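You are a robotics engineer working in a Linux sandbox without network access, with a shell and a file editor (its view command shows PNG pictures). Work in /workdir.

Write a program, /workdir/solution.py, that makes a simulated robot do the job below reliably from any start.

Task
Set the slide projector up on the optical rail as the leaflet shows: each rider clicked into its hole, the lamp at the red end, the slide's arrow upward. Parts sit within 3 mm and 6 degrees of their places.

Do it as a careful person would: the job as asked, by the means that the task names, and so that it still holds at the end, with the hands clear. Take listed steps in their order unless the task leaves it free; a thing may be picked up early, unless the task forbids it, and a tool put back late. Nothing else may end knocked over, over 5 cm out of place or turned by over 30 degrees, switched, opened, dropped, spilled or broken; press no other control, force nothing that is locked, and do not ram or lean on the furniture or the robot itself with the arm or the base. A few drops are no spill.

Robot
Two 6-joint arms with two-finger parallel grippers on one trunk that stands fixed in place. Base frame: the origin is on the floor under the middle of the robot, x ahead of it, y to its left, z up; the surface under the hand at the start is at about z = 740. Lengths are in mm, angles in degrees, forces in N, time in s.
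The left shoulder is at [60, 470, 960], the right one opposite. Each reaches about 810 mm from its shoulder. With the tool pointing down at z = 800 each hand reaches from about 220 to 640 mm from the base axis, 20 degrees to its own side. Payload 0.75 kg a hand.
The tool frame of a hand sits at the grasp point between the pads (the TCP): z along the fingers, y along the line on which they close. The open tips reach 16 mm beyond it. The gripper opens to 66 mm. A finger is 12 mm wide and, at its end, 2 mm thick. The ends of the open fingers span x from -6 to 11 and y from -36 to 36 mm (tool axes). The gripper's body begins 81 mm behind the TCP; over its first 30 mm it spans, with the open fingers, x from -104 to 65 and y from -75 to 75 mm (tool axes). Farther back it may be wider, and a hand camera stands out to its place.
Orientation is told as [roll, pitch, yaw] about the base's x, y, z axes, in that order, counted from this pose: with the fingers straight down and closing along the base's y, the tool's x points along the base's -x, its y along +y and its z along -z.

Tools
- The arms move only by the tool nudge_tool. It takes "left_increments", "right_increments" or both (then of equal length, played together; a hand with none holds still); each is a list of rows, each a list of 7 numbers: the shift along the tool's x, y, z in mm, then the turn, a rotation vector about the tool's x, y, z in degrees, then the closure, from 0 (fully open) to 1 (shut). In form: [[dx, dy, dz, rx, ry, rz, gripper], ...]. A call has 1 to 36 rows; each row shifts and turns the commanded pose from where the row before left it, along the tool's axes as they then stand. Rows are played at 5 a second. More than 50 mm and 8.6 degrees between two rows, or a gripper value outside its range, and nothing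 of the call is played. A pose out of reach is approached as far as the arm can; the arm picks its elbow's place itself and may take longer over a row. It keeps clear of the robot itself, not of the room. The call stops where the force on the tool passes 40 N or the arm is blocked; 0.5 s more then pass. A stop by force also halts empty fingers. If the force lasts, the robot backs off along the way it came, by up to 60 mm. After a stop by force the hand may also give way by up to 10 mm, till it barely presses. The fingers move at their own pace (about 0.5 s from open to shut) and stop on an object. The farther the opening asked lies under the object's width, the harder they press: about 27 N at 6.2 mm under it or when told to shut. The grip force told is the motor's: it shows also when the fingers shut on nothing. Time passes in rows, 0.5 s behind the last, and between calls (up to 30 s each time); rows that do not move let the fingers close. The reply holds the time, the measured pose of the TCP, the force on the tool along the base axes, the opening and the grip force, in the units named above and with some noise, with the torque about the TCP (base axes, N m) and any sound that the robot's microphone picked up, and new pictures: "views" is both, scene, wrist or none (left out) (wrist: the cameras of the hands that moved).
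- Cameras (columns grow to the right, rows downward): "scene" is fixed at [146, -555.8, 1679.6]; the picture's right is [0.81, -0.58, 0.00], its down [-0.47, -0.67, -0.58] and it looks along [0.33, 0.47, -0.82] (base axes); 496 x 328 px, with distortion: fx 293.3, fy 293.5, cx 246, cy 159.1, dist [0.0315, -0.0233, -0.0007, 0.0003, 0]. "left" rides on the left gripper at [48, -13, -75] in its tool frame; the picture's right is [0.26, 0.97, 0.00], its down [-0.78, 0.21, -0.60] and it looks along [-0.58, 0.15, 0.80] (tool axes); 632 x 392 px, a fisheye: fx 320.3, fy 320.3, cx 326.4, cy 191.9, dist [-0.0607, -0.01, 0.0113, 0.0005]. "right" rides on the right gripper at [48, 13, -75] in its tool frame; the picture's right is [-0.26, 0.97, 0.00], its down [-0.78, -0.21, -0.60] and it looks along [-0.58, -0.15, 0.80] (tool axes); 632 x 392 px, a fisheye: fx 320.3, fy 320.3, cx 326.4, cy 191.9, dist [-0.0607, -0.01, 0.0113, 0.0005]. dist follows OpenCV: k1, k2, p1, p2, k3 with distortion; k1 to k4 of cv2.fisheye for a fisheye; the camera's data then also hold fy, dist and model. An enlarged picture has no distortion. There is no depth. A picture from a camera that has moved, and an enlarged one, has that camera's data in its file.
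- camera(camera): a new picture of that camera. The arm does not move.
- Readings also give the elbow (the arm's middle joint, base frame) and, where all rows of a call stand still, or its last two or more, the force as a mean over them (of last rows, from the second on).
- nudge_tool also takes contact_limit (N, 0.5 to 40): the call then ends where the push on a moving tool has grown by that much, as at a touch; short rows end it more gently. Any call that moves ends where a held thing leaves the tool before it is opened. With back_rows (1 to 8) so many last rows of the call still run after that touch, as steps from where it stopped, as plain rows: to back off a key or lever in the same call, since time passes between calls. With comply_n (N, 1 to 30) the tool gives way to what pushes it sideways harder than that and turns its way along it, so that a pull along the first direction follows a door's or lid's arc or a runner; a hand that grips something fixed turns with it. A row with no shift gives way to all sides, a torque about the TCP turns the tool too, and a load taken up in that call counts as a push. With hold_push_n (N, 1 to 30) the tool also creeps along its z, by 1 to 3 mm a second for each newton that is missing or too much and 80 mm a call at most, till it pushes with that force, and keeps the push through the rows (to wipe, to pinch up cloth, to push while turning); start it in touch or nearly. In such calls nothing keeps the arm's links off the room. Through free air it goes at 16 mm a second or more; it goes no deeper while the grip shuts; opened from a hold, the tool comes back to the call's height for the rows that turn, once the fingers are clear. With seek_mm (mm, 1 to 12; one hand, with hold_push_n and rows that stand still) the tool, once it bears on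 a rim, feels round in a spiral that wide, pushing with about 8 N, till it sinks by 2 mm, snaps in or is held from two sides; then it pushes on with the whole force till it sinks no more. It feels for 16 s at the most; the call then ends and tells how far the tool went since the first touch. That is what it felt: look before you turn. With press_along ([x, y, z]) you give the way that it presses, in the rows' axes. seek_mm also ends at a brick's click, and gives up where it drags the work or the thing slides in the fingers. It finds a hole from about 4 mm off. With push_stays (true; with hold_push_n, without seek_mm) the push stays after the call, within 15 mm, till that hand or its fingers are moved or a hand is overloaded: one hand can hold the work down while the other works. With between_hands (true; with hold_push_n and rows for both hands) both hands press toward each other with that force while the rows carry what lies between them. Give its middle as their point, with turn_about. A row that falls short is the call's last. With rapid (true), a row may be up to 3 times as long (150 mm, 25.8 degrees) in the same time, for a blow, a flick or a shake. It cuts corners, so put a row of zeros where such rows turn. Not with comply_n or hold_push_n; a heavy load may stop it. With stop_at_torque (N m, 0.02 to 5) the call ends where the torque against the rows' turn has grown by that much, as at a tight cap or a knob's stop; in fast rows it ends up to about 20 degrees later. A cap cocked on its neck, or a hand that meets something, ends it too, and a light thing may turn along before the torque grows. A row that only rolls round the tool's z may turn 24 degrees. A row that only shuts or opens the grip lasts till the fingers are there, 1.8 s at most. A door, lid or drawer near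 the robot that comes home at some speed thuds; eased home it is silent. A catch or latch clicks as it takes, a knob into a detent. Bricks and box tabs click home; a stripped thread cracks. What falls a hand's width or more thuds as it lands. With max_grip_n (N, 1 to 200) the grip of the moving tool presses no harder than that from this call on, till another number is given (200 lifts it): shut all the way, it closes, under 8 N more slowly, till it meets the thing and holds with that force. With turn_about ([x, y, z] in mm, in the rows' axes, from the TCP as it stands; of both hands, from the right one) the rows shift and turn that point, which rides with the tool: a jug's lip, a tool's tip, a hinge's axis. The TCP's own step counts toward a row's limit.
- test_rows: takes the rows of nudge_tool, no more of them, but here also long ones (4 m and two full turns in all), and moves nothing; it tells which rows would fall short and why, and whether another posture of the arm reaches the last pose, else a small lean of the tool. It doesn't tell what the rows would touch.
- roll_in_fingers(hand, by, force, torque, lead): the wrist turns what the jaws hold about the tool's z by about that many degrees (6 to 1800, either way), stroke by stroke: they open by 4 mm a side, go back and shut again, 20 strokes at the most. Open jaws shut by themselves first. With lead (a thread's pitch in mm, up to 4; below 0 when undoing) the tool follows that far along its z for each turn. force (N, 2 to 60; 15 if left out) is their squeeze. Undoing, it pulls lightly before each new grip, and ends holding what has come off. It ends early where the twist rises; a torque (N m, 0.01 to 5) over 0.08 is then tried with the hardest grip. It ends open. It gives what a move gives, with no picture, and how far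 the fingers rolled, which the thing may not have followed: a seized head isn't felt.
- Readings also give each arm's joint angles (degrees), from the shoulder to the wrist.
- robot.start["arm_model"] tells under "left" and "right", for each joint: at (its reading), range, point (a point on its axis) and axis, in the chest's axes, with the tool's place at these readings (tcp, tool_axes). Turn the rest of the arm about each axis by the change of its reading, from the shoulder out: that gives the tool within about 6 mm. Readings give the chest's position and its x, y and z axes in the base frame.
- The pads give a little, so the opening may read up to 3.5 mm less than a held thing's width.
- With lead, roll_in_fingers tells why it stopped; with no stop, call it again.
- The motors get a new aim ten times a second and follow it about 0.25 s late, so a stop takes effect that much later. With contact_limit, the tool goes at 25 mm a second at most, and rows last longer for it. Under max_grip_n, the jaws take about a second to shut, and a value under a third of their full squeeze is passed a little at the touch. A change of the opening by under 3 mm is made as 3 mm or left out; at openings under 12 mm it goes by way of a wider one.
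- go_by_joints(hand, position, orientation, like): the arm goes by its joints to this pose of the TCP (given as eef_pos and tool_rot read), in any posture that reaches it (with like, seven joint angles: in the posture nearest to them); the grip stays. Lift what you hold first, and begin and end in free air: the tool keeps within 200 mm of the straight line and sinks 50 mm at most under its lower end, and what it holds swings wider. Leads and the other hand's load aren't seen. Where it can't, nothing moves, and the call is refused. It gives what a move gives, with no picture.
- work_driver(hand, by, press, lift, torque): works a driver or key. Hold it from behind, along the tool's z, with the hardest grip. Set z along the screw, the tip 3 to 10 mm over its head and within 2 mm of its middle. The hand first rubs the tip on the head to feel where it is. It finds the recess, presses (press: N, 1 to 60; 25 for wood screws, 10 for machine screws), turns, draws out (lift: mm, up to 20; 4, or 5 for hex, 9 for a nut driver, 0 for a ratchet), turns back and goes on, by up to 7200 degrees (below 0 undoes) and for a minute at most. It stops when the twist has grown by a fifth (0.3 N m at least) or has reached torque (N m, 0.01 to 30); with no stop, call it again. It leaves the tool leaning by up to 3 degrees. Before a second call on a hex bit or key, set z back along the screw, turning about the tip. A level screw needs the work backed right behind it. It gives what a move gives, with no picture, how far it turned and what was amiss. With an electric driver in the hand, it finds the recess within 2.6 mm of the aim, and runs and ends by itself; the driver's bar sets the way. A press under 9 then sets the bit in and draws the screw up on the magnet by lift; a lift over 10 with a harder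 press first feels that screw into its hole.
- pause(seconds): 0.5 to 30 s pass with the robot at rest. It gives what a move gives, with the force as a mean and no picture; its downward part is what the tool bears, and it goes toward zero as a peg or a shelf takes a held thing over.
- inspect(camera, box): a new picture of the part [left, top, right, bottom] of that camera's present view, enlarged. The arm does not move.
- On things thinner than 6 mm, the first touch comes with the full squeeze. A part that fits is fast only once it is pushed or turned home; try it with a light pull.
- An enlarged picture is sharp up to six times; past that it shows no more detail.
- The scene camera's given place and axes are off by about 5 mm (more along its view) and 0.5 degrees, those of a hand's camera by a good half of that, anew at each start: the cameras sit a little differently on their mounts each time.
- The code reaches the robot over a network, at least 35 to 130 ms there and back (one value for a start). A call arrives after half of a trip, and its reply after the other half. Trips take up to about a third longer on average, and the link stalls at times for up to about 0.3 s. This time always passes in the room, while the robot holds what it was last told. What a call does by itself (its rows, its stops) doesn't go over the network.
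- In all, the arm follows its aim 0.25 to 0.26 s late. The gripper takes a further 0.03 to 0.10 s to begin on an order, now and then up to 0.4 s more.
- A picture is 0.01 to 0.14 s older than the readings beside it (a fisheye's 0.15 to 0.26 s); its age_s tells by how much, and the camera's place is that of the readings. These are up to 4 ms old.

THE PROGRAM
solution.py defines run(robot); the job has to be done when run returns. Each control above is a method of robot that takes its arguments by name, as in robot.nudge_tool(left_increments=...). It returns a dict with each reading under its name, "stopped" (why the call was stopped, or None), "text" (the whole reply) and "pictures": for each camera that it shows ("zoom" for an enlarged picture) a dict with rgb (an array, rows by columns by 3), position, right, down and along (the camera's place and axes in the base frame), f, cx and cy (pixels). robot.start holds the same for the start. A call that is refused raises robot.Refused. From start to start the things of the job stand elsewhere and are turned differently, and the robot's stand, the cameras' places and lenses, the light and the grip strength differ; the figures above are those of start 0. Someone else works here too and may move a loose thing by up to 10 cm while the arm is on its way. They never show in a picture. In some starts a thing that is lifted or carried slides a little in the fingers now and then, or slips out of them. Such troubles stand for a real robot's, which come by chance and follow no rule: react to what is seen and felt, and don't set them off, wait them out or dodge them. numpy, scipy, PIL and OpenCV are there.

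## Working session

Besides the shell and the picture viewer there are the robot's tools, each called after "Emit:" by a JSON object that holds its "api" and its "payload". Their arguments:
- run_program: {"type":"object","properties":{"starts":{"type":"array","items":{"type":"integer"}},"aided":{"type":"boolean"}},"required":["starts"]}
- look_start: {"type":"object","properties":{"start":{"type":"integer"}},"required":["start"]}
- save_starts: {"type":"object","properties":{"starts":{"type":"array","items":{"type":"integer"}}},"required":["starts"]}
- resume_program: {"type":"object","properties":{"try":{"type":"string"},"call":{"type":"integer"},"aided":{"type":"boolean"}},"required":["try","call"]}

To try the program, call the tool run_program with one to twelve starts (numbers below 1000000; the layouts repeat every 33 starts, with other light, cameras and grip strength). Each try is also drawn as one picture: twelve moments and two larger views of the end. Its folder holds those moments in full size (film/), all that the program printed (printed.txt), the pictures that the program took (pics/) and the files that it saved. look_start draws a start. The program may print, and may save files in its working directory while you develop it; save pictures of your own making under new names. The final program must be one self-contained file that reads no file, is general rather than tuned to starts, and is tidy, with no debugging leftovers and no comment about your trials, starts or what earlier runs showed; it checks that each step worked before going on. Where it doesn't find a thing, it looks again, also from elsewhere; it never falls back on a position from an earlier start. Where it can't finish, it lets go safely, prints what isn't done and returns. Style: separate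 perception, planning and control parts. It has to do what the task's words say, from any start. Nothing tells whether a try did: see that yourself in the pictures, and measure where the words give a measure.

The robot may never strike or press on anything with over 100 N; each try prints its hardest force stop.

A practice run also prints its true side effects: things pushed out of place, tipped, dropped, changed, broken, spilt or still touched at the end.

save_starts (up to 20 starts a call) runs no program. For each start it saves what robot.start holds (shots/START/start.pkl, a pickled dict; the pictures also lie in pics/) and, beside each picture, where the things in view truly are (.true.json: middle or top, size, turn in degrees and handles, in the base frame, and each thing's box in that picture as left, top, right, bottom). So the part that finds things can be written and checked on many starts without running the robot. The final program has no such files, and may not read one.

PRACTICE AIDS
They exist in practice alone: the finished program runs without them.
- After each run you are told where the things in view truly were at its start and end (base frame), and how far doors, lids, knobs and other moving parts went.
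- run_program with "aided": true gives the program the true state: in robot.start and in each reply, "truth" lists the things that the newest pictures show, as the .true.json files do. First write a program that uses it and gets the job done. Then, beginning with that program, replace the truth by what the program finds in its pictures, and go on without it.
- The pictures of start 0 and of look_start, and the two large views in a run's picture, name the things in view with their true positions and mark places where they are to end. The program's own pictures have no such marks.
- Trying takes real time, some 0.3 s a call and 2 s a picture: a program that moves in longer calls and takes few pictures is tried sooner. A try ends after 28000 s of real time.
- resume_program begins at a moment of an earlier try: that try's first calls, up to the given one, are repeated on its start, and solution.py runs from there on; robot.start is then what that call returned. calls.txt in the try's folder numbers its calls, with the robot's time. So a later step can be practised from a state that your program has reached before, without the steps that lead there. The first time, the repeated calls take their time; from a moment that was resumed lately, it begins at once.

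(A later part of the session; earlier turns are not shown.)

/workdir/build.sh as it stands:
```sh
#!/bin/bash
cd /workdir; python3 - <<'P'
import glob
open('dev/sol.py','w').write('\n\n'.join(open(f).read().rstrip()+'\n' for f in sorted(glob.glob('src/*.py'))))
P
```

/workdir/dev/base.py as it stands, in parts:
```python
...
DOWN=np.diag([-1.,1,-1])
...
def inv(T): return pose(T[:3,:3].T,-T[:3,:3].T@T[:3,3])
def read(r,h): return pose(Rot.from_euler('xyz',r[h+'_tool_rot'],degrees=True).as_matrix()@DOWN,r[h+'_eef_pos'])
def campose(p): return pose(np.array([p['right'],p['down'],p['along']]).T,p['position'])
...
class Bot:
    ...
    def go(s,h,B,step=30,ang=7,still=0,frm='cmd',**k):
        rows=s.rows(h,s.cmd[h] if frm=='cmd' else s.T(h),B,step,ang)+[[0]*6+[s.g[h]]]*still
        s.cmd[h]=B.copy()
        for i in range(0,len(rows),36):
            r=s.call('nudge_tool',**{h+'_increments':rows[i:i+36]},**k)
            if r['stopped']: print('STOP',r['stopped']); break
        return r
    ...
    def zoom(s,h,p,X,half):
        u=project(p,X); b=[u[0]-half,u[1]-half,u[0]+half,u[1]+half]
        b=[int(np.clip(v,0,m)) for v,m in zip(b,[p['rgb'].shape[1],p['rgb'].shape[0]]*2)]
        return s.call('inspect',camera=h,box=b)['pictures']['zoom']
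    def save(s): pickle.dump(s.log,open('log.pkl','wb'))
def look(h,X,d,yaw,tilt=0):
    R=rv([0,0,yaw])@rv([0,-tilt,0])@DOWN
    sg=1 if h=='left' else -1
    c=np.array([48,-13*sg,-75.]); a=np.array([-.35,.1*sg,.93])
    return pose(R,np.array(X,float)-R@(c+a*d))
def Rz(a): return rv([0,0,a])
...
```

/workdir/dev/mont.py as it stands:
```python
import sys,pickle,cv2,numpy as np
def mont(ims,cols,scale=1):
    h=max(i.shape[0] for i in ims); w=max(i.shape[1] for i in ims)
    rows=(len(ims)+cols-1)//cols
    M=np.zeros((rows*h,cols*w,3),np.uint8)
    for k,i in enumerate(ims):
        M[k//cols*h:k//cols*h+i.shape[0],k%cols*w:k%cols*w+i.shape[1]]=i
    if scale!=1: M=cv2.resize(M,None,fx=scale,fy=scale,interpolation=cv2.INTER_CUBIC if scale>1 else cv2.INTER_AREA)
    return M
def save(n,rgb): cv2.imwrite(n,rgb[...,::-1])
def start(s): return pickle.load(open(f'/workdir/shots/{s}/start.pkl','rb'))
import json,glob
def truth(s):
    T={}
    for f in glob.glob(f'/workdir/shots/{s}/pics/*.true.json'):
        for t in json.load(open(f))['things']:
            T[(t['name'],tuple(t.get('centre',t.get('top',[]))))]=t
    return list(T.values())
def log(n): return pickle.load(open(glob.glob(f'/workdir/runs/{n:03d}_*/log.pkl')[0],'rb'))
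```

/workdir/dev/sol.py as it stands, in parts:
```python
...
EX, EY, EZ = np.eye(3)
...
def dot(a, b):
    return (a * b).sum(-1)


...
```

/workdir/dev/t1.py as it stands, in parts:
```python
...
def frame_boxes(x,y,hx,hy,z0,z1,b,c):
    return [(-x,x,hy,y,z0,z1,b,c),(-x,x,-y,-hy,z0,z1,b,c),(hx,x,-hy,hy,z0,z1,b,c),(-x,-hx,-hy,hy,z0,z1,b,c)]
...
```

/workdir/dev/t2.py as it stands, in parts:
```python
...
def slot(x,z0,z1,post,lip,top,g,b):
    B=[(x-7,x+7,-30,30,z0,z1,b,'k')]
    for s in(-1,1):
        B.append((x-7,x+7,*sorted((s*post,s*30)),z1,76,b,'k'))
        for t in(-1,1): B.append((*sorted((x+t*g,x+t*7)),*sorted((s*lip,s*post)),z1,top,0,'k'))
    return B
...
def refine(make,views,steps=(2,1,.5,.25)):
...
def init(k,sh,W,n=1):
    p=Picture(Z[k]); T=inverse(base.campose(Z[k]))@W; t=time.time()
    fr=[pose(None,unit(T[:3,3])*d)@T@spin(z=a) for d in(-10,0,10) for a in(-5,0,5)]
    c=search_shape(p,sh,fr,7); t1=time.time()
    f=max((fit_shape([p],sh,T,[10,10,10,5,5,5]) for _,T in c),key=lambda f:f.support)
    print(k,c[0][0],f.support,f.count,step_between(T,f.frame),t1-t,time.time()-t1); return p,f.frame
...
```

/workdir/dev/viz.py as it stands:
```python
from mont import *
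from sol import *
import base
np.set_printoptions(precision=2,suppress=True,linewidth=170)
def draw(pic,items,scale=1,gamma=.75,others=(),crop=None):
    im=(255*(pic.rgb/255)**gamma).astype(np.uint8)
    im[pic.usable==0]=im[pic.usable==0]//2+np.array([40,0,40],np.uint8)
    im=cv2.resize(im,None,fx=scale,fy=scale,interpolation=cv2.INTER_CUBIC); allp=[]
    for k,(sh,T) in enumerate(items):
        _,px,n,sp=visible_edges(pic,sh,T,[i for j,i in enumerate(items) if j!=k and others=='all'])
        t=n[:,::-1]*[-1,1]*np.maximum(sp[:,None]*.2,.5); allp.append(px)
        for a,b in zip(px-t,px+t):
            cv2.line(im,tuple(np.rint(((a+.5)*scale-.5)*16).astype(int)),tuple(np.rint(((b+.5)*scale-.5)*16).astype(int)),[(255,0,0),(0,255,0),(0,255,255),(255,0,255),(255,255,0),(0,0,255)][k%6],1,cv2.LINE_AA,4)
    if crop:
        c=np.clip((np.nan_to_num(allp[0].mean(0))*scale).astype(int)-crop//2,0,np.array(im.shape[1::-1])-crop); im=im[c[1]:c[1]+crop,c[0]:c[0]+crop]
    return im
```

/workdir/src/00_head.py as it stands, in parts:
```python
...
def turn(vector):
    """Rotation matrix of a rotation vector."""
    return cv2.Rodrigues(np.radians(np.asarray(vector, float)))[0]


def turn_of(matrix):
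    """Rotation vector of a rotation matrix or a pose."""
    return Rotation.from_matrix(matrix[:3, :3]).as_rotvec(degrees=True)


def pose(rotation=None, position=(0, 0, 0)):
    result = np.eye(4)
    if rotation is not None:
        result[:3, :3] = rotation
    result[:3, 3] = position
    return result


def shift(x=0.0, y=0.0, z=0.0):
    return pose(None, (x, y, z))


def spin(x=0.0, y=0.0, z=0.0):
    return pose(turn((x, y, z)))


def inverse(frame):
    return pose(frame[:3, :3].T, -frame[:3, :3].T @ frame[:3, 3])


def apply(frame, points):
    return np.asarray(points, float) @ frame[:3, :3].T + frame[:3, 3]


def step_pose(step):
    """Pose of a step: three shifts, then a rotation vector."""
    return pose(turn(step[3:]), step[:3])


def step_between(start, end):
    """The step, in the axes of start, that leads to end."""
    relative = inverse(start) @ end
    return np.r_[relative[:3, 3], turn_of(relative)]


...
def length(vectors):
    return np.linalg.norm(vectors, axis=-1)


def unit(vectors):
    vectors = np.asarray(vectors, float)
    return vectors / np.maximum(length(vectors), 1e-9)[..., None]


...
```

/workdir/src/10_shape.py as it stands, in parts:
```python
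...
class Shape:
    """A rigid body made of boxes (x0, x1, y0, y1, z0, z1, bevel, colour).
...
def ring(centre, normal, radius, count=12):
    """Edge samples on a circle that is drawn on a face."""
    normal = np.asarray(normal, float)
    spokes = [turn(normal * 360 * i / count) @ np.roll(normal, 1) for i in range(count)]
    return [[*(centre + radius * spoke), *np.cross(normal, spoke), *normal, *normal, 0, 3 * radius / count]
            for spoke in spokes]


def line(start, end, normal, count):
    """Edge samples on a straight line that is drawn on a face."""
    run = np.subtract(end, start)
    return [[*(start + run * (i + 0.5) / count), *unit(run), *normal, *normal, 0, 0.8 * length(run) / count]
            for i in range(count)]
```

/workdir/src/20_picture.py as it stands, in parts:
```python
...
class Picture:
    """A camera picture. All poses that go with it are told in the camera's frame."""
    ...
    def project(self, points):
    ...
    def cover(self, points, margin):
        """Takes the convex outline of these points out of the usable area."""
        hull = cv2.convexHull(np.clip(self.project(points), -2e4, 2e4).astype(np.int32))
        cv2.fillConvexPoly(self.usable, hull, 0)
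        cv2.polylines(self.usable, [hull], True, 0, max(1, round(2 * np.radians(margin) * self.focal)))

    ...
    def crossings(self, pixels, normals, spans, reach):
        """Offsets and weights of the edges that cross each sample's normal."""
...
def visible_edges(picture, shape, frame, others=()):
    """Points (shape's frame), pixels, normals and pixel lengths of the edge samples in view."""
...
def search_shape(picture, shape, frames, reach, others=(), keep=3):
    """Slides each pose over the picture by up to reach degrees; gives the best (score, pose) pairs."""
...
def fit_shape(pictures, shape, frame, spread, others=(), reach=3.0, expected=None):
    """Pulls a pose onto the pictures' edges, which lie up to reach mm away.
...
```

View /workdir/tmp/a.png

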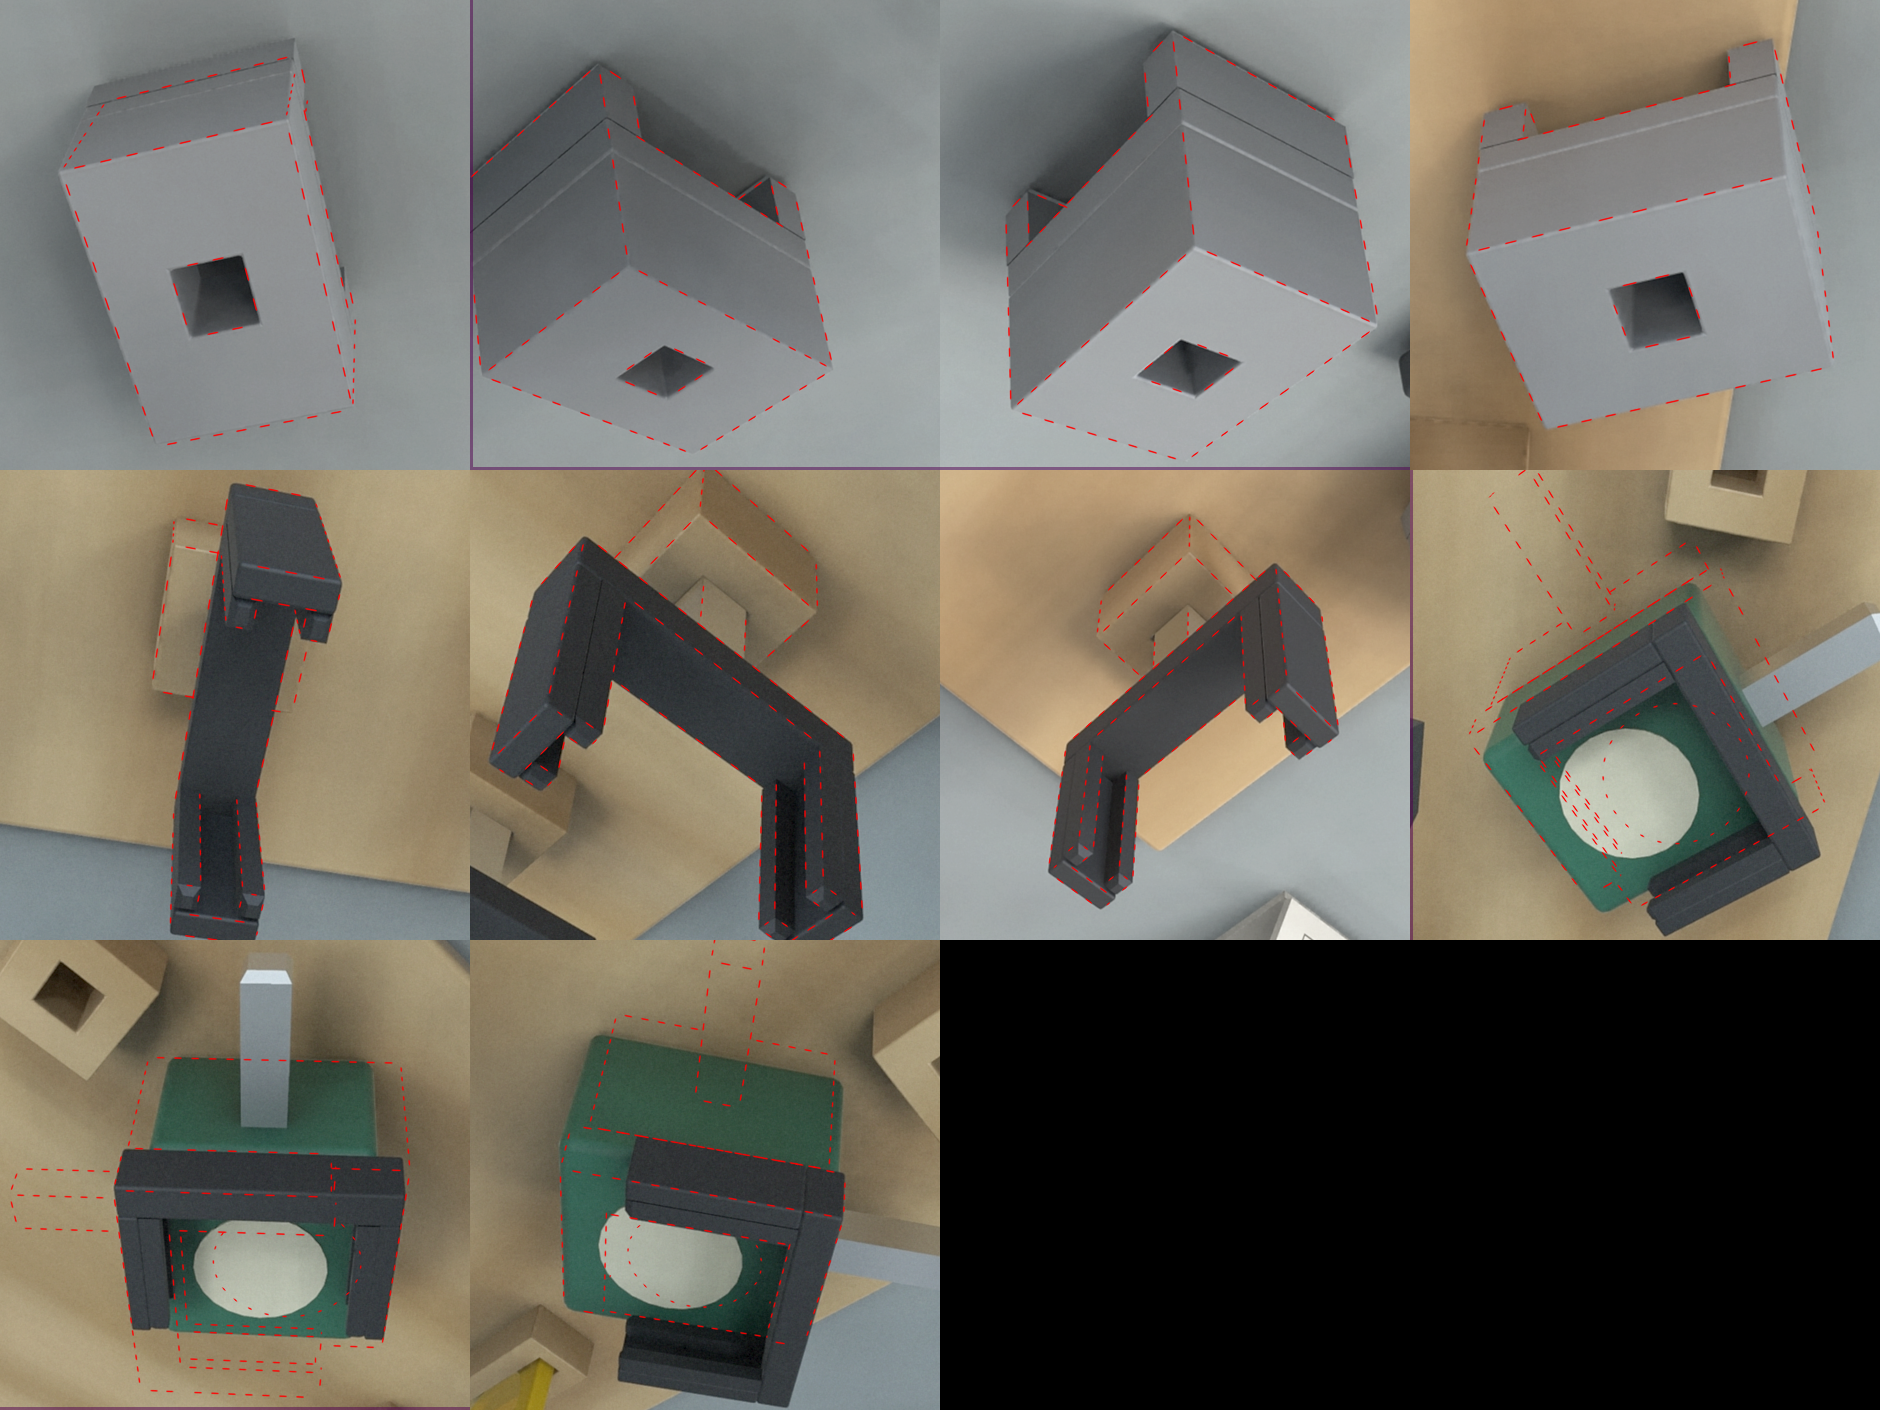

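```bash
cd /workdir/dev; cat > t3.py <<'E'
from t2 import *
def lamp(z0=34,z1=42,post=25.4,lip=20.5,top=75,g=3.4,b=.7,w=27,px=6,bb=2,r=16,wz=67,zb=34):
    return Shape(slot(27,z0,z1,post,lip,top,g,b)+[(px-5,px+5,-5,5,2.5,zb,0,'m'),(-20,20,-w,w,zb,92,bb,'gr')],[ring((20.2,0,wz),EX,r,24)])
def screen(t=2,z0=42,c0=34,c1=44,cw=14,b=.7,s=14,sz=18):
    return Shape([(-6,6,-cw,cw,c0,c1,.7,'k'),(-t,t,-45,45,z0,112,b,'wh'),(-5,5,-5,5,2.5,c0,0,'m'),(-s,s,-s,s,0,sz,.3,'w')])
def mount(sx=9,sy=31,sz=14,b=.6,r=17):
    return Shape([(-3,3,-25,25,2,48,b,'o'),(-3,3,-23,23,0,50,b,'o'),(-sx,sx,-sy,sy,0,sz,.3,'w')],[ring((3*s,0,25),EX*s,r,24) for s in(1,-1)])
def rail(w=15,z0=10,h1=-135.5,h2=-73.5,h3=-23.5,h4=38.5,h5=139.5,f1=-118,f2=118,fw=15,cap=4):
    return Shape([(-164.5,-164.5+cap,-w,w,z0,34,0,'r'),(-164.5+cap,164.5,-w,w,z0,34,0,'m')]+[(f-fw,f+fw,-60,60,0,z0,1.5,'k') for f in(f1,f2)],[ring((h,0,34),EZ,2.6) for h in(h1,h2,h3,h4,h5)],spacing=7)
if __name__=='__main__':
    W=pose(turn([0,0,137+180]),[451,409,776])@spin(y=-90)@shift(-7,0,-46)
    ims=refine(lamp,[init(k,lamp(),W) for k in(9,10,11)],(1,.5,.2))
    ims+=refine(screen,[init(7,screen(),pose(turn([0,0,-92]),[552,-484,749]))],(2,1,.5,.2))
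    ims+=refine(mount,[init(8,mount(),pose(turn([0,0,-92]),[380,-397,749]))],(2,1,.5,.2))
    ims+=refine(rail,[init(k,rail(),pose(turn([0,0,-151]),[425,-17,740])) for k in(3,15,14,4)],(3,2,1,.5))[:3]
    save('../tmp/a.png',mont(ims,4))
E
time python3 t3.py | cut -c1-220
```

```text
9 0.17272545397281647 0.4089341051397523 211 [  8.36  -7.54 -33.89  -3.28  -9.96  -0.71] 0.3638596534729004 0.051300048828125
10 0.14794307947158813 0.35295704953096635 195 [ -5.98 -18.54   6.7   -4.31   1.06   3.52] 0.37466883659362793 0.053315162658691406
11 0.17647267878055573 0.4808378338983162 191 [ -7.68  -4.84 -21.41  -3.12  -2.14   0.09] 0.3406407833099365 0.05080676078796387
0.424 {'z0': 34, 'z1': 42, 'post': 25.4, 'lip': 20.5, 'top': 75, 'g': 3.4, 'b': 0.7, 'w': 27, 'px': 6, 'bb': 2, 'r': 17, 'wz': 67, 'zb': 34}
0.427 {'z0': 34, 'z1': 42.5, 'post': 25.4, 'lip': 20.5, 'top': 75, 'g': 3.4, 'b': 0.7, 'w': 27, 'px': 6, 'bb': 2, 'r': 17, 'wz': 67, 'zb': 34}
0.429 {'z0': 34, 'z1': 42.3, 'post': 25.6, 'lip': 20.5, 'top': 75, 'g': 3.4, 'b': 0.7, 'w': 27, 'px': 6.4, 'bb': 2, 'r': 17, 'wz': 67, 'zb': 34}
7 0.3010789752006531 0.7258520409475538 178 [ -3.12 -12.86  -6.1   -3.66   2.51   0.45] 0.33979010581970215 0.04041481018066406
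0.746 {'t': 4, 'z0': 42, 'c0': 32, 'c1': 44, 'cw': 14, 'b': 0.7, 's': 14, 'sz': 16}
0.761 {'t': 4, 'z0': 42, 'c0': 33, 'c1': 44, 'cw': 14, 'b': 1.7, 's': 14, 'sz': 16}
0.77 {'t': 4, 'z0': 41.5, 'c0': 32.5, 'c1': 44, 'cw': 14, 'b': 1.7, 's': 14, 'sz': 16}
0.786 {'t': 3.8, 'z0': 40.9, 'c0': 32.5, 'c1': 44, 'cw': 14, 'b': 1.9, 's': 14.2, 'sz': 16}
8 0.22862213850021362 0.6659660452927801 119 [  5.62 -12.73  -3.04  -3.5    3.61  -0.1 ] 0.3526298999786377 0.0354154109954834
0.826 {'sx': 11, 'sy': 31, 'sz': 14, 'b': 0.6, 'r': 19}
0.826 {'sx': 11, 'sy': 31, 'sz': 14, 'b': 0.6, 'r': 19}
0.845 {'sx': 11, 'sy': 31, 'sz': 14.5, 'b': 0.6, 'r': 18.5}
0.852 {'sx': 11, 'sy': 31, 'sz': 14.3, 'b': 0.6, 'r': 18.5}
3 0.3261682093143463 0.7822679786243865 227 [14.46 -0.01 -7.02 -5.36 -0.6   0.52] 0.2946913242340088 0.04287433624267578
15 0.3189629912376404 0.5930938942461831 311 [ 2.56  2.52  1.17  1.81 -1.31  0.05] 0.2982327938079834 0.048338890075683594
14 0.3050660789012909 0.6594239827048929 153 [-5.18  9.96 -1.06  3.17 -0.3   0.88] 0.30064868927001953 0.03876066207885742
4 0.25312575697898865 0.4789161917515979 254 [ 5.46  5.68 -5.65 -2.53 -2.44 -0.01] 0.2929203510284424 0.04980611801147461
0.641 {'w': 15, 'z0': 10, 'h1': -135.5, 'h2': -67.5, 'h3': -23.5, 'h4': 41.5, 'h5': 139.5, 'f1': -121, 'f2': 118, 'fw': 15, 'cap': 4}
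0.682 {'w': 15, 'z0': 12, 'h1': -135.5, 'h2': -69.5, 'h3': -23.5, 'h4': 39.5, 'h5': 139.5, 'f1': -121, 'f2': 116, 'fw': 15, 'cap': 4}
0.69 {'w': 15, 'z0': 12, 'h1': -135.5, 'h2': -70.5, 'h3': -24.5, 'h4': 39.5, 'h5': 139.5, 'f1': -121, 'f2': 116, 'fw': 15, 'cap': 4}
0.693 {'w': 15, 'z0': 12, 'h1': -135.5, 'h2': -71.0, 'h3': -24.0, 'h4': 39.5, 'h5': 139.5, 'f1': -121, 'f2': 116, 'fw': 15, 'cap': 4}
real	0m19.638s
user	0m19.748s
sys	0m0.120s
```

View /workdir/tmp/a.png

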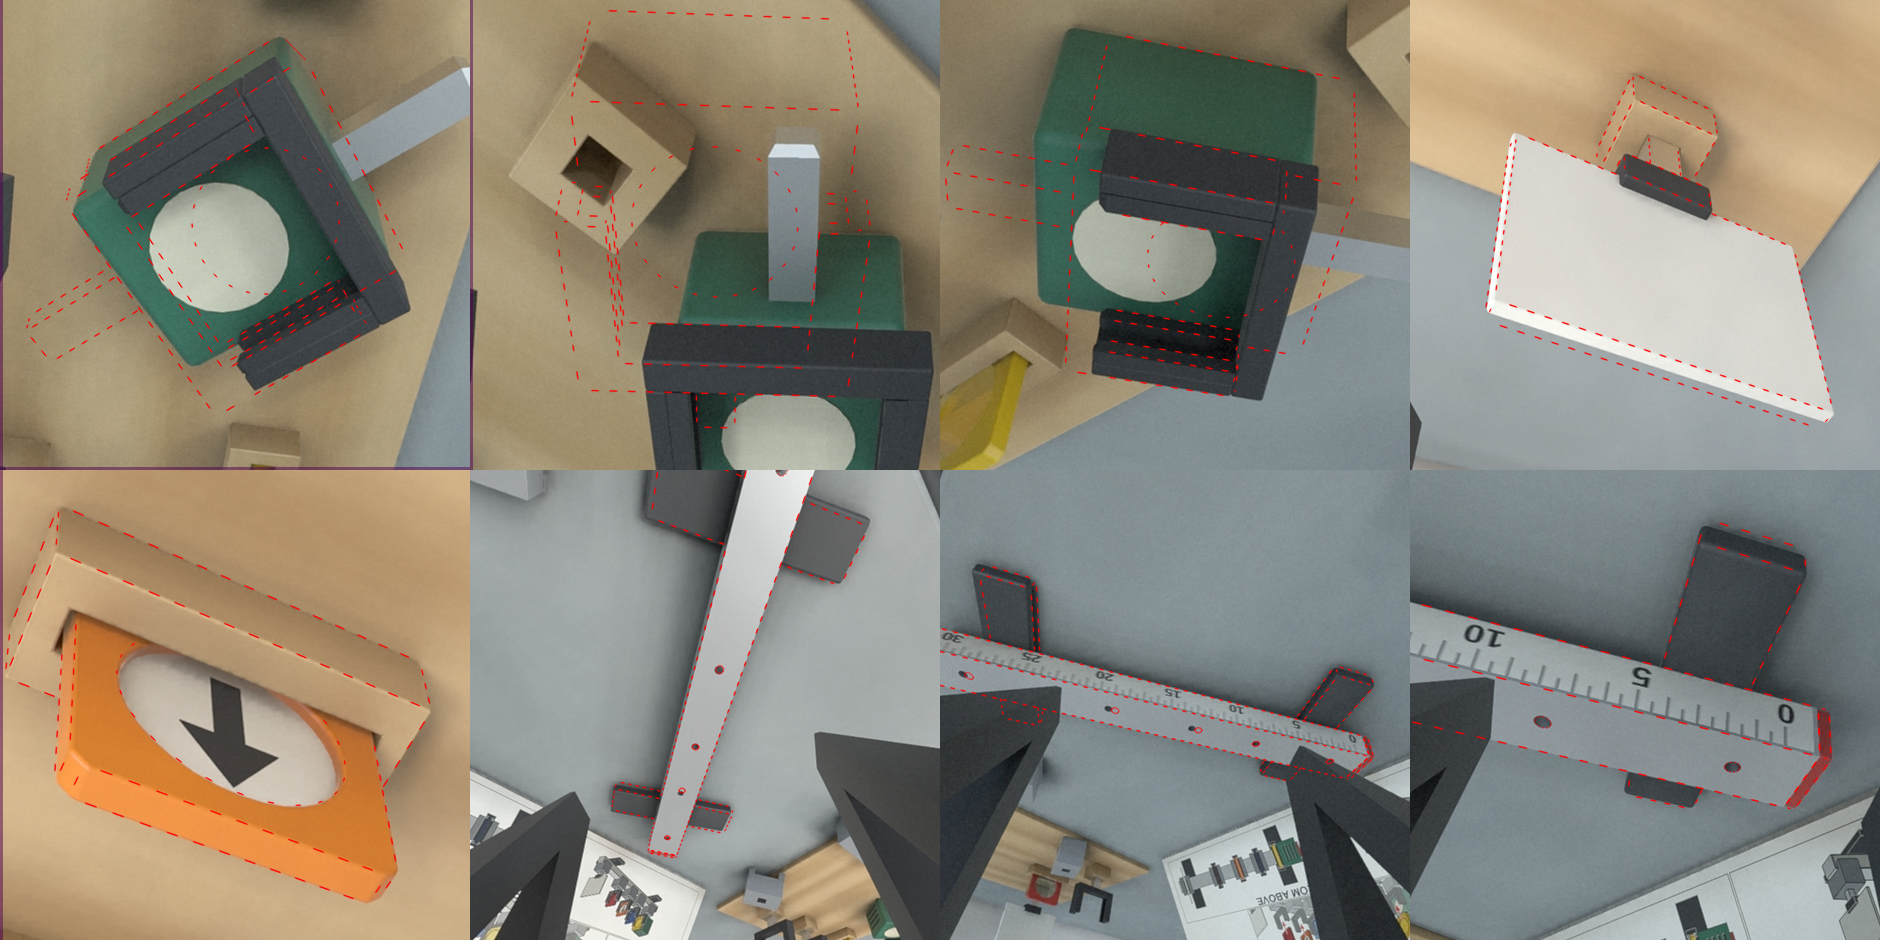

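```bash
cd /workdir; cat > solution.py <<'E'
import sys; sys.path.insert(0,'/workdir/dev')
from base import *
def run(robot):
    b=Bot(robot); rng=np.random.default_rng(1)
    tr={t['name']:t for t in robot.start['truth']}
    def view(h,X,d,yaw,tilt,half):
        B=look(h,X,d,yaw,tilt); r=b.go(h,B,still=2,views='wrist')
        b.zoom(h,r['pictures'][h],X,half)
    try:
        c=np.array(tr['optical rail']['centre']); ax=Rz(tr['optical rail']['yaw'])[:,0]
        b.go('left',pose(DOWN,[330,420,1050]))
        for h,s in (('right',1),('left',-1)):
            for i in range(14):
                while True:
                    a=(h,c+ax*rng.uniform(-110,110),rng.uniform(190,330),s*rng.uniform(10,120),rng.uniform(0,40))
                    B=look(*a)
                    if np.linalg.norm(B[:3,3]-200*B[:3,2]-[60,-470*s,960])<585 and B[2,3]>830: break
                view(*a,150)
            if h=='right':
                b.go(h,pose(DOWN,[400,-330,1020]))
                for n,half in(('white screen',110),('red projection lens',75),('blue condenser lens',75)):
                    for y,t in((45,15),(10,25),(-40,20)): view(h,tr[n]['centre'],260,y,t,half)
            else:
                X=[t for t in robot.start['truth'] if t['name']=='grey rider' and t['tilt']>80][0]['centre']
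                for y,t in((-40,15),(-90,20),(-140,20)): view(h,X,230,y,t,70)
    finally:
        b.save()
E
```

```text
(no output)
```

Emit:
{"api": "run_program", "payload": {"starts": [3], "aided": true}}

```text
start 3: the program ran to its end; ended at 99 s after 82 calls; force stops 0; side effects: none; picture: runs/007_start3/film.png
truly, at the start (base frame, mm): optical rail middle [476.0, -41.0, 757.0], turned -86.0 degrees; green lamp house middle [742.0, 441.0, 767.0], turned 46.0 degrees; black mount holder middle [542.0, 210.0, 787.0], turned -93.0 degrees; black mount holder middle [546.0, 285.0, 787.0], turned -93.0 degrees; black mount holder middle [553.0, -277.0, 787.0], turned -90.0 degrees; white screen middle [538.0, -432.0, 805.0], turned -90.0 degrees; yellow filter middle [550.0, 365.0, 774.0], turned -93.0 degrees; blue condenser lens middle [363.0, -432.0, 774.0], turned -90.0 degrees; orange arrow slide middle [363.0, -352.0, 774.0], turned -90.0 degrees; red projection lens middle [513.0, -352.0, 774.0], turned -90.0 degrees; grey rider middle [268.0, 149.0, 756.0], turned 51.0 degrees; grey rider middle [397.0, 232.0, 768.0], turned -61.0 degrees; grey rider middle [324.0, 307.0, 768.0], turned -116.0 degrees; grey rider middle [326.0, -154.0, 759.0], turned -156.0 degrees; grey rider middle [461.0, -300.0, 768.0], turned 51.0 degrees; left optics parts board middle [446.0, 291.0, 753.0], turned -93.0 degrees
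truly, at the end (base frame, mm): optical rail middle [476.0, -41.0, 757.0], turned -86.0 degrees; green lamp house middle [742.0, 441.0, 767.0], turned 46.0 degrees; black mount holder middle [542.0, 210.0, 787.0], turned -93.0 degrees; black mount holder middle [546.0, 285.0, 787.0], turned -93.0 degrees; black mount holder middle [553.0, -277.0, 787.0], turned -90.0 degrees; white screen middle [538.0, -432.0, 805.0], turned -90.0 degrees; yellow filter middle [550.0, 365.0, 774.0], turned -93.0 degrees; blue condenser lens middle [363.0, -432.0, 774.0], turned -90.0 degrees; orange arrow slide middle [363.0, -352.0, 774.0], turned -90.0 degrees; red projection lens middle [513.0, -352.0, 774.0], turned -90.0 degrees; grey rider middle [268.0, 149.0, 756.0], turned 51.0 degrees; grey rider middle [397.0, 232.0, 768.0], turned -61.0 degrees; grey rider middle [324.0, 307.0, 768.0], turned -116.0 degrees; grey rider middle [326.0, -154.0, 759.0], turned -156.0 degrees; grey rider middle [461.0, -300.0, 768.0], turned 51.0 degrees; left optics parts board middle [446.0, 291.0, 753.0], turned -93.0 degrees
```

```bash
cd /workdir/dev; cat > lsq.py <<'E'
from viz import *
import inspect
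def joint(make,views,blurs,fixed=(),par=None,sig=3.,spread=(20,20,20,8,8,8),quiet=False):
    """views: [pic, T, arg, expected]; blurs in px"""
    par=par or {k:v.default for k,v in inspect.signature(make).parameters.items() if k!='arg'}
    keys=[k for k in par if k not in fixed]; p0=dict(par); n=len(keys); P=np.diag(np.array(spread,float)**-2.)
    for blur in blurs:
        cache={}
        H=np.eye(n)/sig**2; g=np.array([p0[k]-par[k] for k in keys])/sig**2; back=[]; sup=[]
        for v in views:
            pic,T,arg,E=v
            if arg not in cache: cache[arg]=[make(arg,**par)]+[make(arg,**{**par,k:par[k]+1e-5}) for k in keys]
            S=cache[arg]; pts,px,nr,sp=visible_edges(pic,S[0],T)
            if len(pts)<8: sup.append(0); continue
            pl,w=pic.crossings(px,nr,sp,int(2.2*blur)+3)
            m=w*np.exp(-.5*(pl/blur)**2); sh=m/(m.sum(1,keepdims=True)+.2); W=sh.sum(1)/blur**2; r=dot(sh,pl)/blur**2; sup.append(1.2*sh.sum(1).mean())
            al=dot(pic.project(apply(T,pts[:,None]+.01*np.vstack([np.zeros(3),np.eye(3)]))),nr[:,None]); s=(al[:,1:]-al[:,:1])/.01
            J=np.hstack([s,np.radians(np.cross(pts,s))]); D=np.zeros((len(pts),n))
            for i in range(n):
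                q=visible_edges(pic,S[i+1],T)[0]
                d=q[length(q[None]-pts[:,None]).argmin(1)]-pts; d[length(d)>1e-3]=0
                D[:,i]=dot(s,d)/1e-5
            A=np.linalg.inv((J.T*W)@J+P); B=(J.T*W)@D; a=J.T@r+P@step_between(T,E)
            H+=(D.T*W)@D-B.T@A@B; g+=D.T@r-B.T@A@a; back.append((v,A,B,a))
        d=np.linalg.solve(H,g)
        for k,x in zip(keys,d): par[k]+=x
        for v,A,B,a in back: v[1]=v[1]@step_pose(A@(a-B@d))
    sd=np.sqrt(np.diag(np.linalg.inv(H)))
    if not quiet: print(np.array(sup)[:30]); print(', '.join(f'{k}={par[k]:.2f}~{s:.2f}' for k,s in zip(keys,sd)),flush=True)
    return par
E
cat > t4.py <<'E'
from lsq import *
from scipy.optimize import least_squares
MR=np.array([[-0.2562, -0.7759, -0.5766, 47.6], [0.9666, -0.2049, -0.1538, 12.8], [0.0012, -0.5967, 0.8025, -73.5], [0.0, 0.0, 0.0, 1.0]]); MR[:3,:3]=turn(turn_of(MR))
F=log(6); Zs=[l[2]['pictures']['zoom'] for l in F if l[0]=='inspect']; p=Picture(Zs[0])
obs=[(-33,{0:(178,220),1:(194,250),2:(161,285),3:(79,617),4:(0,362)}),(33,{0:(444,155),1:(447,190),2:(477,217),4:(600,242)}),(-16.5,{0:(239,205),1:(253,237),2:(229,271),3:(179,610),4:(95,352)}),(16.5,{0:(372,173),1:(378,204),2:(397,237),3:(522,584),4:(455,280),7:(568,476)}),(-.001,{0:(301,190),2:(299,205),3:(295,600),4:(222,330)}),(.001,{0:(301,190),7:(319,504),8:(592,476),9:(495,265)})]
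def res(x):
    T=inverse(MR@step_pose(x[:6])); X=x[6:].reshape(-1,3); r=[x[:6]/[3,3,3,.3,.3,.3],[(X[0,2]-16)*3],X[[5,6,8,9]].ravel()*.001]
    for y,o in obs:
        for i,u in o.items(): r.append(p.project(apply(T,[X[i,0],y+np.sign(y)*X[i,1],X[i,2]]))-u)
    return np.concatenate(r)
def finger(arg,ax=4.6,bx=-4.6,ay=0.,by=0.,ex=-14.,ey=1.2,ox=4.8,oy=1.5,kx=17.,ky=16.):
    L=[]
    for s in(-1,1):
        P=lambda x,y,z:np.array([x,s*(arg/2+y),z])
        L+=[line(P(ax,ay,16),P(bx,by,16),-EZ,5)[1:4]*3,line(P(bx,by,16),P(ex,ey,-50),-EZ,16)[1:],line(P(ox,oy,16),P(kx,ky,-25),-EZ,12)[1:]]
    return Shape([],L)
if __name__=='__main__':
    s=least_squares(res,np.zeros(36),loss='soft_l1'); print(s.x[:6],s.x[6:].reshape(-1,3).round(1).tolist(),abs(s.fun).max())
    T=inverse(MR@step_pose(s.x[:6])); V=[[Picture(Zs[i]),T,w,T] for i,w in enumerate((65.9,33,0))]
    par=joint(finger,V,[20,20,10,10,5,5,3,2,1,1],spread=[.05]*6)
    V=[]
    for s in range(33):
        S=start(s)
        for h in('left','right'):
            pic=Picture(S['pictures'][h]); T=inverse(base.campose(S['pictures'][h]))@base.read(S,h); sh=finger(65.9,**par)
            c=search_shape(pic,sh,[pose(None,unit(T[:3,3])*d)@T for d in(-6,-3,0,3,6)],6)
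            f=max((fit_shape([pic],sh,pose(T[:3,:3],C[:3,3]),[5,5,5,.35,.35,.35],expected=T,reach=2) for _,C in c),key=lambda f:f.support)
            V.append([pic,f.frame,65.9,T])
    V+=[[Picture(Zs[i]),V[1-i//3][1],w,V[1-i//3][3]] for i,w in enumerate((65.9,33,0)*2) if w>0]
    par=joint(finger,V,[3,2,1.5,1,1,1,.8,.8],par=par,spread=[3,3,3,.35,.35,.35])
    D=np.array([step_between(inverse(v[3]),inverse(v[1])) for v in V]); print(D[:66:2].mean(0),D[1:66:2].mean(0),D.std(0),abs(D).max(0)); print(D[[0,1,66,67,68,69]])
    for k in(0,1): M=np.mean([inverse(v[3]) for v in V[k:66:2]],0); print(M[:3,3],turn_of(M),np.std([inverse(v[3])[:3,3] for v in V[k:66:2]],0))
    save('../tmp/a.png',mont([draw(v[0],[(finger(v[2],**par),v[1])]) for v in V[-3:]],3))
E
time python3 t4.py
```

```text
[ 2.64 -1.32  0.76 -0.01 -0.24  0.16] [[5.8, 0.0, 16.0], [-3.5, 0.0, 16.2], [-1.0, 2.2, -0.9], [-19.7, 7.0, -55.2], [15.1, 6.1, -36.0], [0.0, -0.0, -0.0], [-0.0, 0.0, -0.0], [17.7, 7.4, -59.4], [-9.2, 34.0, -48.2], [-3.3, 34.3, -13.9]] 50.3645212001407
[0.99 0.97 0.38]
ax=4.60~3.00, bx=-3.65~0.27, ay=-0.10~0.12, by=-0.17~0.10, ex=-26.43~0.25, ey=5.90~0.09, ox=6.46~0.19, oy=0.41~0.37, kx=14.62~0.15, ky=18.19~0.28
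[0.93 0.99 0.99 0.98 0.98 0.97 0.99 0.99 0.97 0.99 0.98 0.95 0.97 0.98 0.96 0.96 0.98 0.99 0.99 0.99 0.92 0.99 0.96 0.99 0.95 0.99 0.99 0.99 0.96 0.99]
ax=4.60~3.00, bx=-1.49~0.39, ay=-0.01~0.12, by=-0.06~0.12, ex=-24.98~0.44, ey=6.36~0.15, ox=8.10~0.39, oy=2.43~0.37, kx=16.64~0.39, ky=19.12~0.45
[-0.42  0.03  1.19 -0.02  0.08  0.05] [ 0.02  0.06 -0.92  0.02  0.02  0.1 ] [1.89 1.82 3.42 0.13 0.14 0.18] [5.26 3.41 9.83 0.35 0.47 0.45]
[[-1.64  0.19  0.39 -0.17 -0.05  0.36]
 [ 2.18 -3.31 -0.81 -0.05 -0.01 -0.09]
 [ 2.2  -3.41 -1.06 -0.13 -0.07 -0.07]
 [ 2.22 -2.98 -1.13  0.17 -0.09 -0.08]
 [-1.72  0.15  0.15 -0.21 -0.1   0.31]
 [-1.75  0.49  0.19  0.05 -0.06  0.29]]
[ 48.28 -12.92 -75.35] [-31.16 -23.99  72.43] [0.17 0.12 0.14]
[ 47.53  12.73 -73.59] [-25.69 -33.38 100.79] [0.15 0.17 0.14]
real	0m21.377s
user	0m20.570s
sys	0m1.017s
```

View /workdir/tmp/a.png

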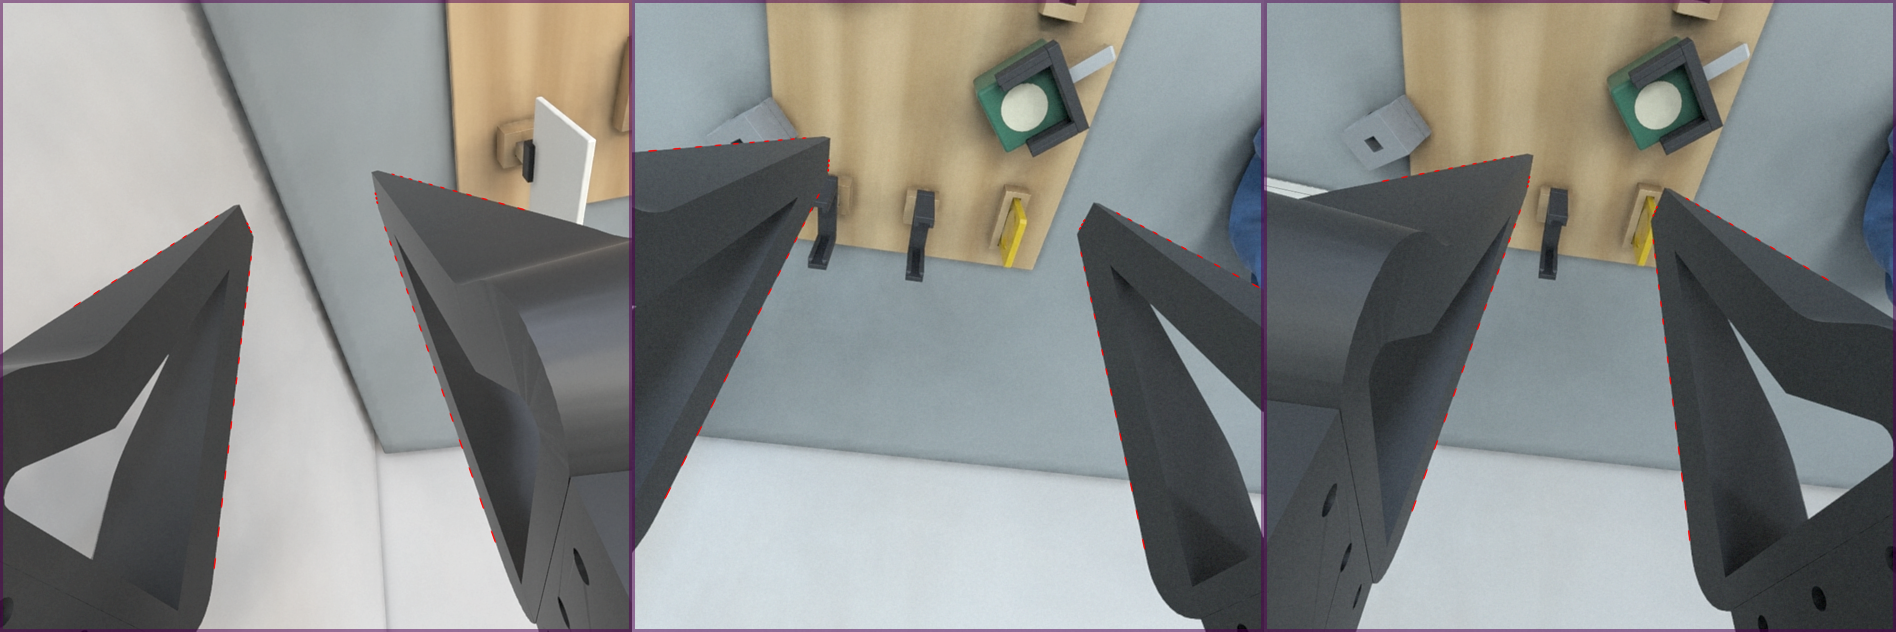

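```bash
cd /workdir; cat > src/15_gripper.py <<'E'
# The gripper. A finger's corners are (x, distance outward from its pad, z) in the tool frame.
FULL_OPENING = 66.0
FINGER_HULLS = (
    np.array([(8.1, 0, 16), (-1.5, 0, 16), (8.1, 2.4, 16), (-1.5, 2.4, 16),
              (18.9, 5, -36), (18.9, 23.6, -36), (-28.5, 7.3, -60), (-28.5, 30, -60)]),
    np.array([(x, y, z) for x, z in ((19, -36), (25, -44), (26, -53), (20, -70), (-30, -70)) for y in (6, 31)]),
)


def finger_points(points, side, opening):
    return (np.asarray(points, float) + [0, opening / 2, 0]) * [1, side, 1]


def finger_outline(opening):
    """The straight edges of both fingers that a hand camera sees against the background."""
    edges = [((6, 0, 16), (0, 0, 16), 8), ((-3, 0.35, 11.8), (-25, 6.35, -50), 15),
             ((8.5, 3.25, 14), (16.65, 19.1, -25), 11)]
    return Shape([], [line(*finger_points([start, end], side, opening), -EZ, count)
                      for start, end, count in edges for side in (-1, 1)])
E
cat >> src/20_picture.py <<'E'


def camera_pose(data):
    axes = np.array([data["right"], data["down"], data["along"]], float).T
    return pose(turn(turn_of(axes)), data["position"])


def find_camera_mount(picture, nominal, opening):
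    """Where a hand camera truly sits in the tool frame, told by its view of the fingers."""
    fingers, tool = finger_outline(opening), inverse(nominal)
    tries = [shift(*unit(tool[:3, 3]) * depth) @ tool for depth in range(-9, 10, 3)]
    fits = [fit_shape([picture], fingers, pose(tool[:3, :3], frame[:3, 3]), [5, 5, 5, 0.3, 0.3, 0.3],
                      reach=2, expected=tool) for _, frame in search_shape(picture, fingers, tries, 6)]
    best = max(fits, key=lambda fit: fit.support)
    return inverse(best.frame) if best.support > 0.7 else None


def cover_fingers(picture, mount, opening):
    for hull, side in itertools.product(FINGER_HULLS, (-1, 1)):
        picture.cover(apply(inverse(mount), np.vstack([finger_points(hull, side, opening + give)
                                                       for give in (0, 1.5)])), 0.6)
E
./build.sh; cd dev; cat >> viz.py <<'E'
def mounts(s):
    S=start(s); return {h:find_camera_mount(Picture(S['pictures'][h]),inverse(base.read(S,h))@camera_pose(S['pictures'][h]),65.9) for h in('left','right')}
def shots(n,s):
    M=mounts(s); out=[]; r=start(s)
    for l in log(n):
        if 'left_eef_pos' in l[2]: r=l[2]
        for c,d in l[2].get('pictures',{}).items():
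            h=l[1]['camera'] if c=='zoom' else c
            if h=='scene': continue
            p=Picture(d); cover_fingers(p,M[h],r[h+'_grip_width']); p.h=h; p.r=r; p.M=M[h]; p.tool=base.read(r,h); p.C=p.tool@M[h]; p.zoom=c=='zoom'; out.append(p)
    return out
def init(p,sh,W,ds=(-10,0,10)):
    T=inverse(p.C)@W
    fr=[pose(None,unit(T[:3,3])*d)@T@spin(z=a) for d in ds for a in(-4,-2,0,2,4)]
    c=search_shape(p,sh,fr,7,keep=5)
    f=max((fit_shape([p],sh,T,[10,10,10,5,5,5],reach=r) for _,T in c for r in(3,7)),key=lambda f:f.support)
    del p.edge_maps
    return [p,f.frame,0,f.frame]
E
cat > t5.py <<'E'
from lsq import *
from t1 import frame_boxes
def slot(x,z0,z1,post,lip,top,g,b,t=7,ztop=76):
    B=[(x-t,x+t,-30,30,z0,z1,b,'k')]
    for s in(-1,1):
        B.append((x-t,x+t,*sorted((s*post,s*30)),z1,ztop,b,'k'))
        for u in(-1,1): B.append((*sorted((x+u*g,x+u*t)),*sorted((s*lip,s*post)),z1,top,0,'k'))
    return B
def rider(arg,leg=12,gap=15.3,hole=5.4,b=.3,ch=2,x=16):
    return Shape(frame_boxes(x,22,hole,hole,18,38,b,'g')+[(-x,x,-22,22,leg,18,b,'g'),(-x,x,gap,22,ch,leg,0,'g'),(-x,x,-22,-gap,ch,leg,0,'g')])
def holder(arg,z0=34,z1=42,post=25.4,lip=21,top=74.5,g=3.4,b=.7,s=14,sz=18,t=7,pg=5):
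    return Shape(slot(0,z0,z1,post,lip,top,g,b,t)+[(-pg,pg,-pg,pg,2.5,z0,0,'m'),(-s,s,-s,s,0,sz,.3,'w')])
def lamp(arg,z0=34,z1=42,post=25.4,lip=20.5,top=75,g=3.4,b=.7,w=27,px=6,bb=2,r=16,wz=67,zb=34,t=7,ztop=76,pg=5,ch=2.5,back=-20):
    return Shape(slot(27,z0,z1,post,lip,top,g,b,t,ztop)+[(px-pg,px+pg,-pg,pg,ch,zb,0,'m'),(back,20,-w,w,zb,92,bb,'gr')],[ring((20.2,0,wz),EX,r,24)])
def screen(arg,t=2,z0=40,c0=34,c1=44,cw=15,b=.7,s=14,sz=18,ct=6):
    return Shape([(-ct,ct,-cw,cw,c0,c1,.7,'k'),(-t,t,-45,45,z0,112,b,'wh'),(-5,5,-5,5,2.5,c0,0,'m'),(-s,s,-s,s,0,sz,.3,'w')])
def mount(arg,sx=10,sy=31,sz=14,b=.6,r=18.5,t=3):
    return Shape([(-t,t,-25,25,2,48,b,'o'),(-t,t,-23,23,0,50,b,'o'),(-sx,sx,-sy,sy,0,sz,.3,'w')],[ring((t*s,0,25),EX*s,r,24) for s in(1,-1)])
def rail(arg,w=15,z0=10,h1=-135.5,h2=-71,h3=-24,h4=40,h5=139.5,f1=-120,f2=117,fw=17,cap=4,fl=60,fb=1.5,r=2.6,e=164.5):
    return Shape([(-164.5,-164.5+cap,-w,w,z0,34,0,'r'),(-164.5+cap,e,-w,w,z0,34,0,'m')]+[(f-fw,f+fw,-fl,fl,0,z0,fb,'k') for f in(f1,f2)],[ring((h,0,34),EZ,r) for h in(h1,h2,h3,h4,h5)],spacing=7)
if __name__=='__main__':
  A=[p for p in shots(5,0) if p.zoom]; B=[p for p in shots(7,3) if p.zoom]
  W=lambda x,y,z,a:pose(turn([0,0,a]),[x,y,z]); ims=[]; bl=[6,6,4,4,3,3,2,2,1.5,1.5,1,1]
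  def do(mk,prs,show,bl=bl,**k):
    V=[init(p,mk(0),w) for p,w in prs]; print(mk.__name__); par=joint(mk,V,bl,**k)
    for i in show: ims.append(draw(V[i][0],[(mk(0,**par),V[i][1])],crop=470))
    return V
  do(rail,[(p,W(476,-41,740,-86)) for p in B[:28]],[0,20],bl=[12,12,8,8]+bl,fixed=['e'])
  do(lamp,[(A[k],W(451,409,776,137)@spin(y=-90)@shift(-7,0,-46)) for k in(9,10,11)],[1,2])
  do(screen,[(A[7],W(552,-484,749,-92))]+[(p,W(538,-432,749,-90)) for p in B[28:31]],[1])
  do(mount,[(A[8],W(380,-397,749,-92))]+[(p,W(513,-352,749,-90)) for p in B[31:34]]+[(p,W(363,-432,749,-90)) for p in B[34:37]],[1])
  do(holder,[(A[k],W(578,347,749,-85)) for k in(12,13)]+[(A[6],W(572,-329,749,-92))],[])
  do(rider,[(A[k],W(378,-188,740,-62)) for k in(1,2)]+[(A[5],W(505,-295,749,-161))],[],bl=[2,2,1,1,1])
  ims+=[cv2.resize(draw(p,[]),(470,470)) for p in B[38:]]
  save('../tmp/a.png',mont(ims,4))
E
time python3 t5.py
```

```text
Traceback (most recent call last):
  File "/workdir/dev/t5.py", line 28, in <module>
    do(rail,[(p,W(476,-41,740,-86)) for p in B[:28]],[0,20],bl=[12,12,8,8]+bl,fixed=['e'])
    ~~^^^^^^^^^^^^^^^^^^^^^^^^^^^^^^^^^^^^^^^^^^^^^^^^^^^^^^^^^^^^^^^^^^^^^^^^^^^^^^^^^^^^
  File "/workdir/dev/t5.py", line 25, in do
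    V=[init(p,mk(0),w) for p,w in prs]; print(mk.__name__); par=joint(mk,V,bl,**k)
       ~~~~^^^^^^^^^^^
  File "/workdir/dev/viz.py", line 32, in init
    f=max((fit_shape([p],sh,T,[10,10,10,5,5,5],reach=r) for _,T in c for r in(3,7)),key=lambda f:f.support)
ValueError: max() iterable argument is empty

real	0m10.124s
user	0m9.513s
sys	0m0.864s
```

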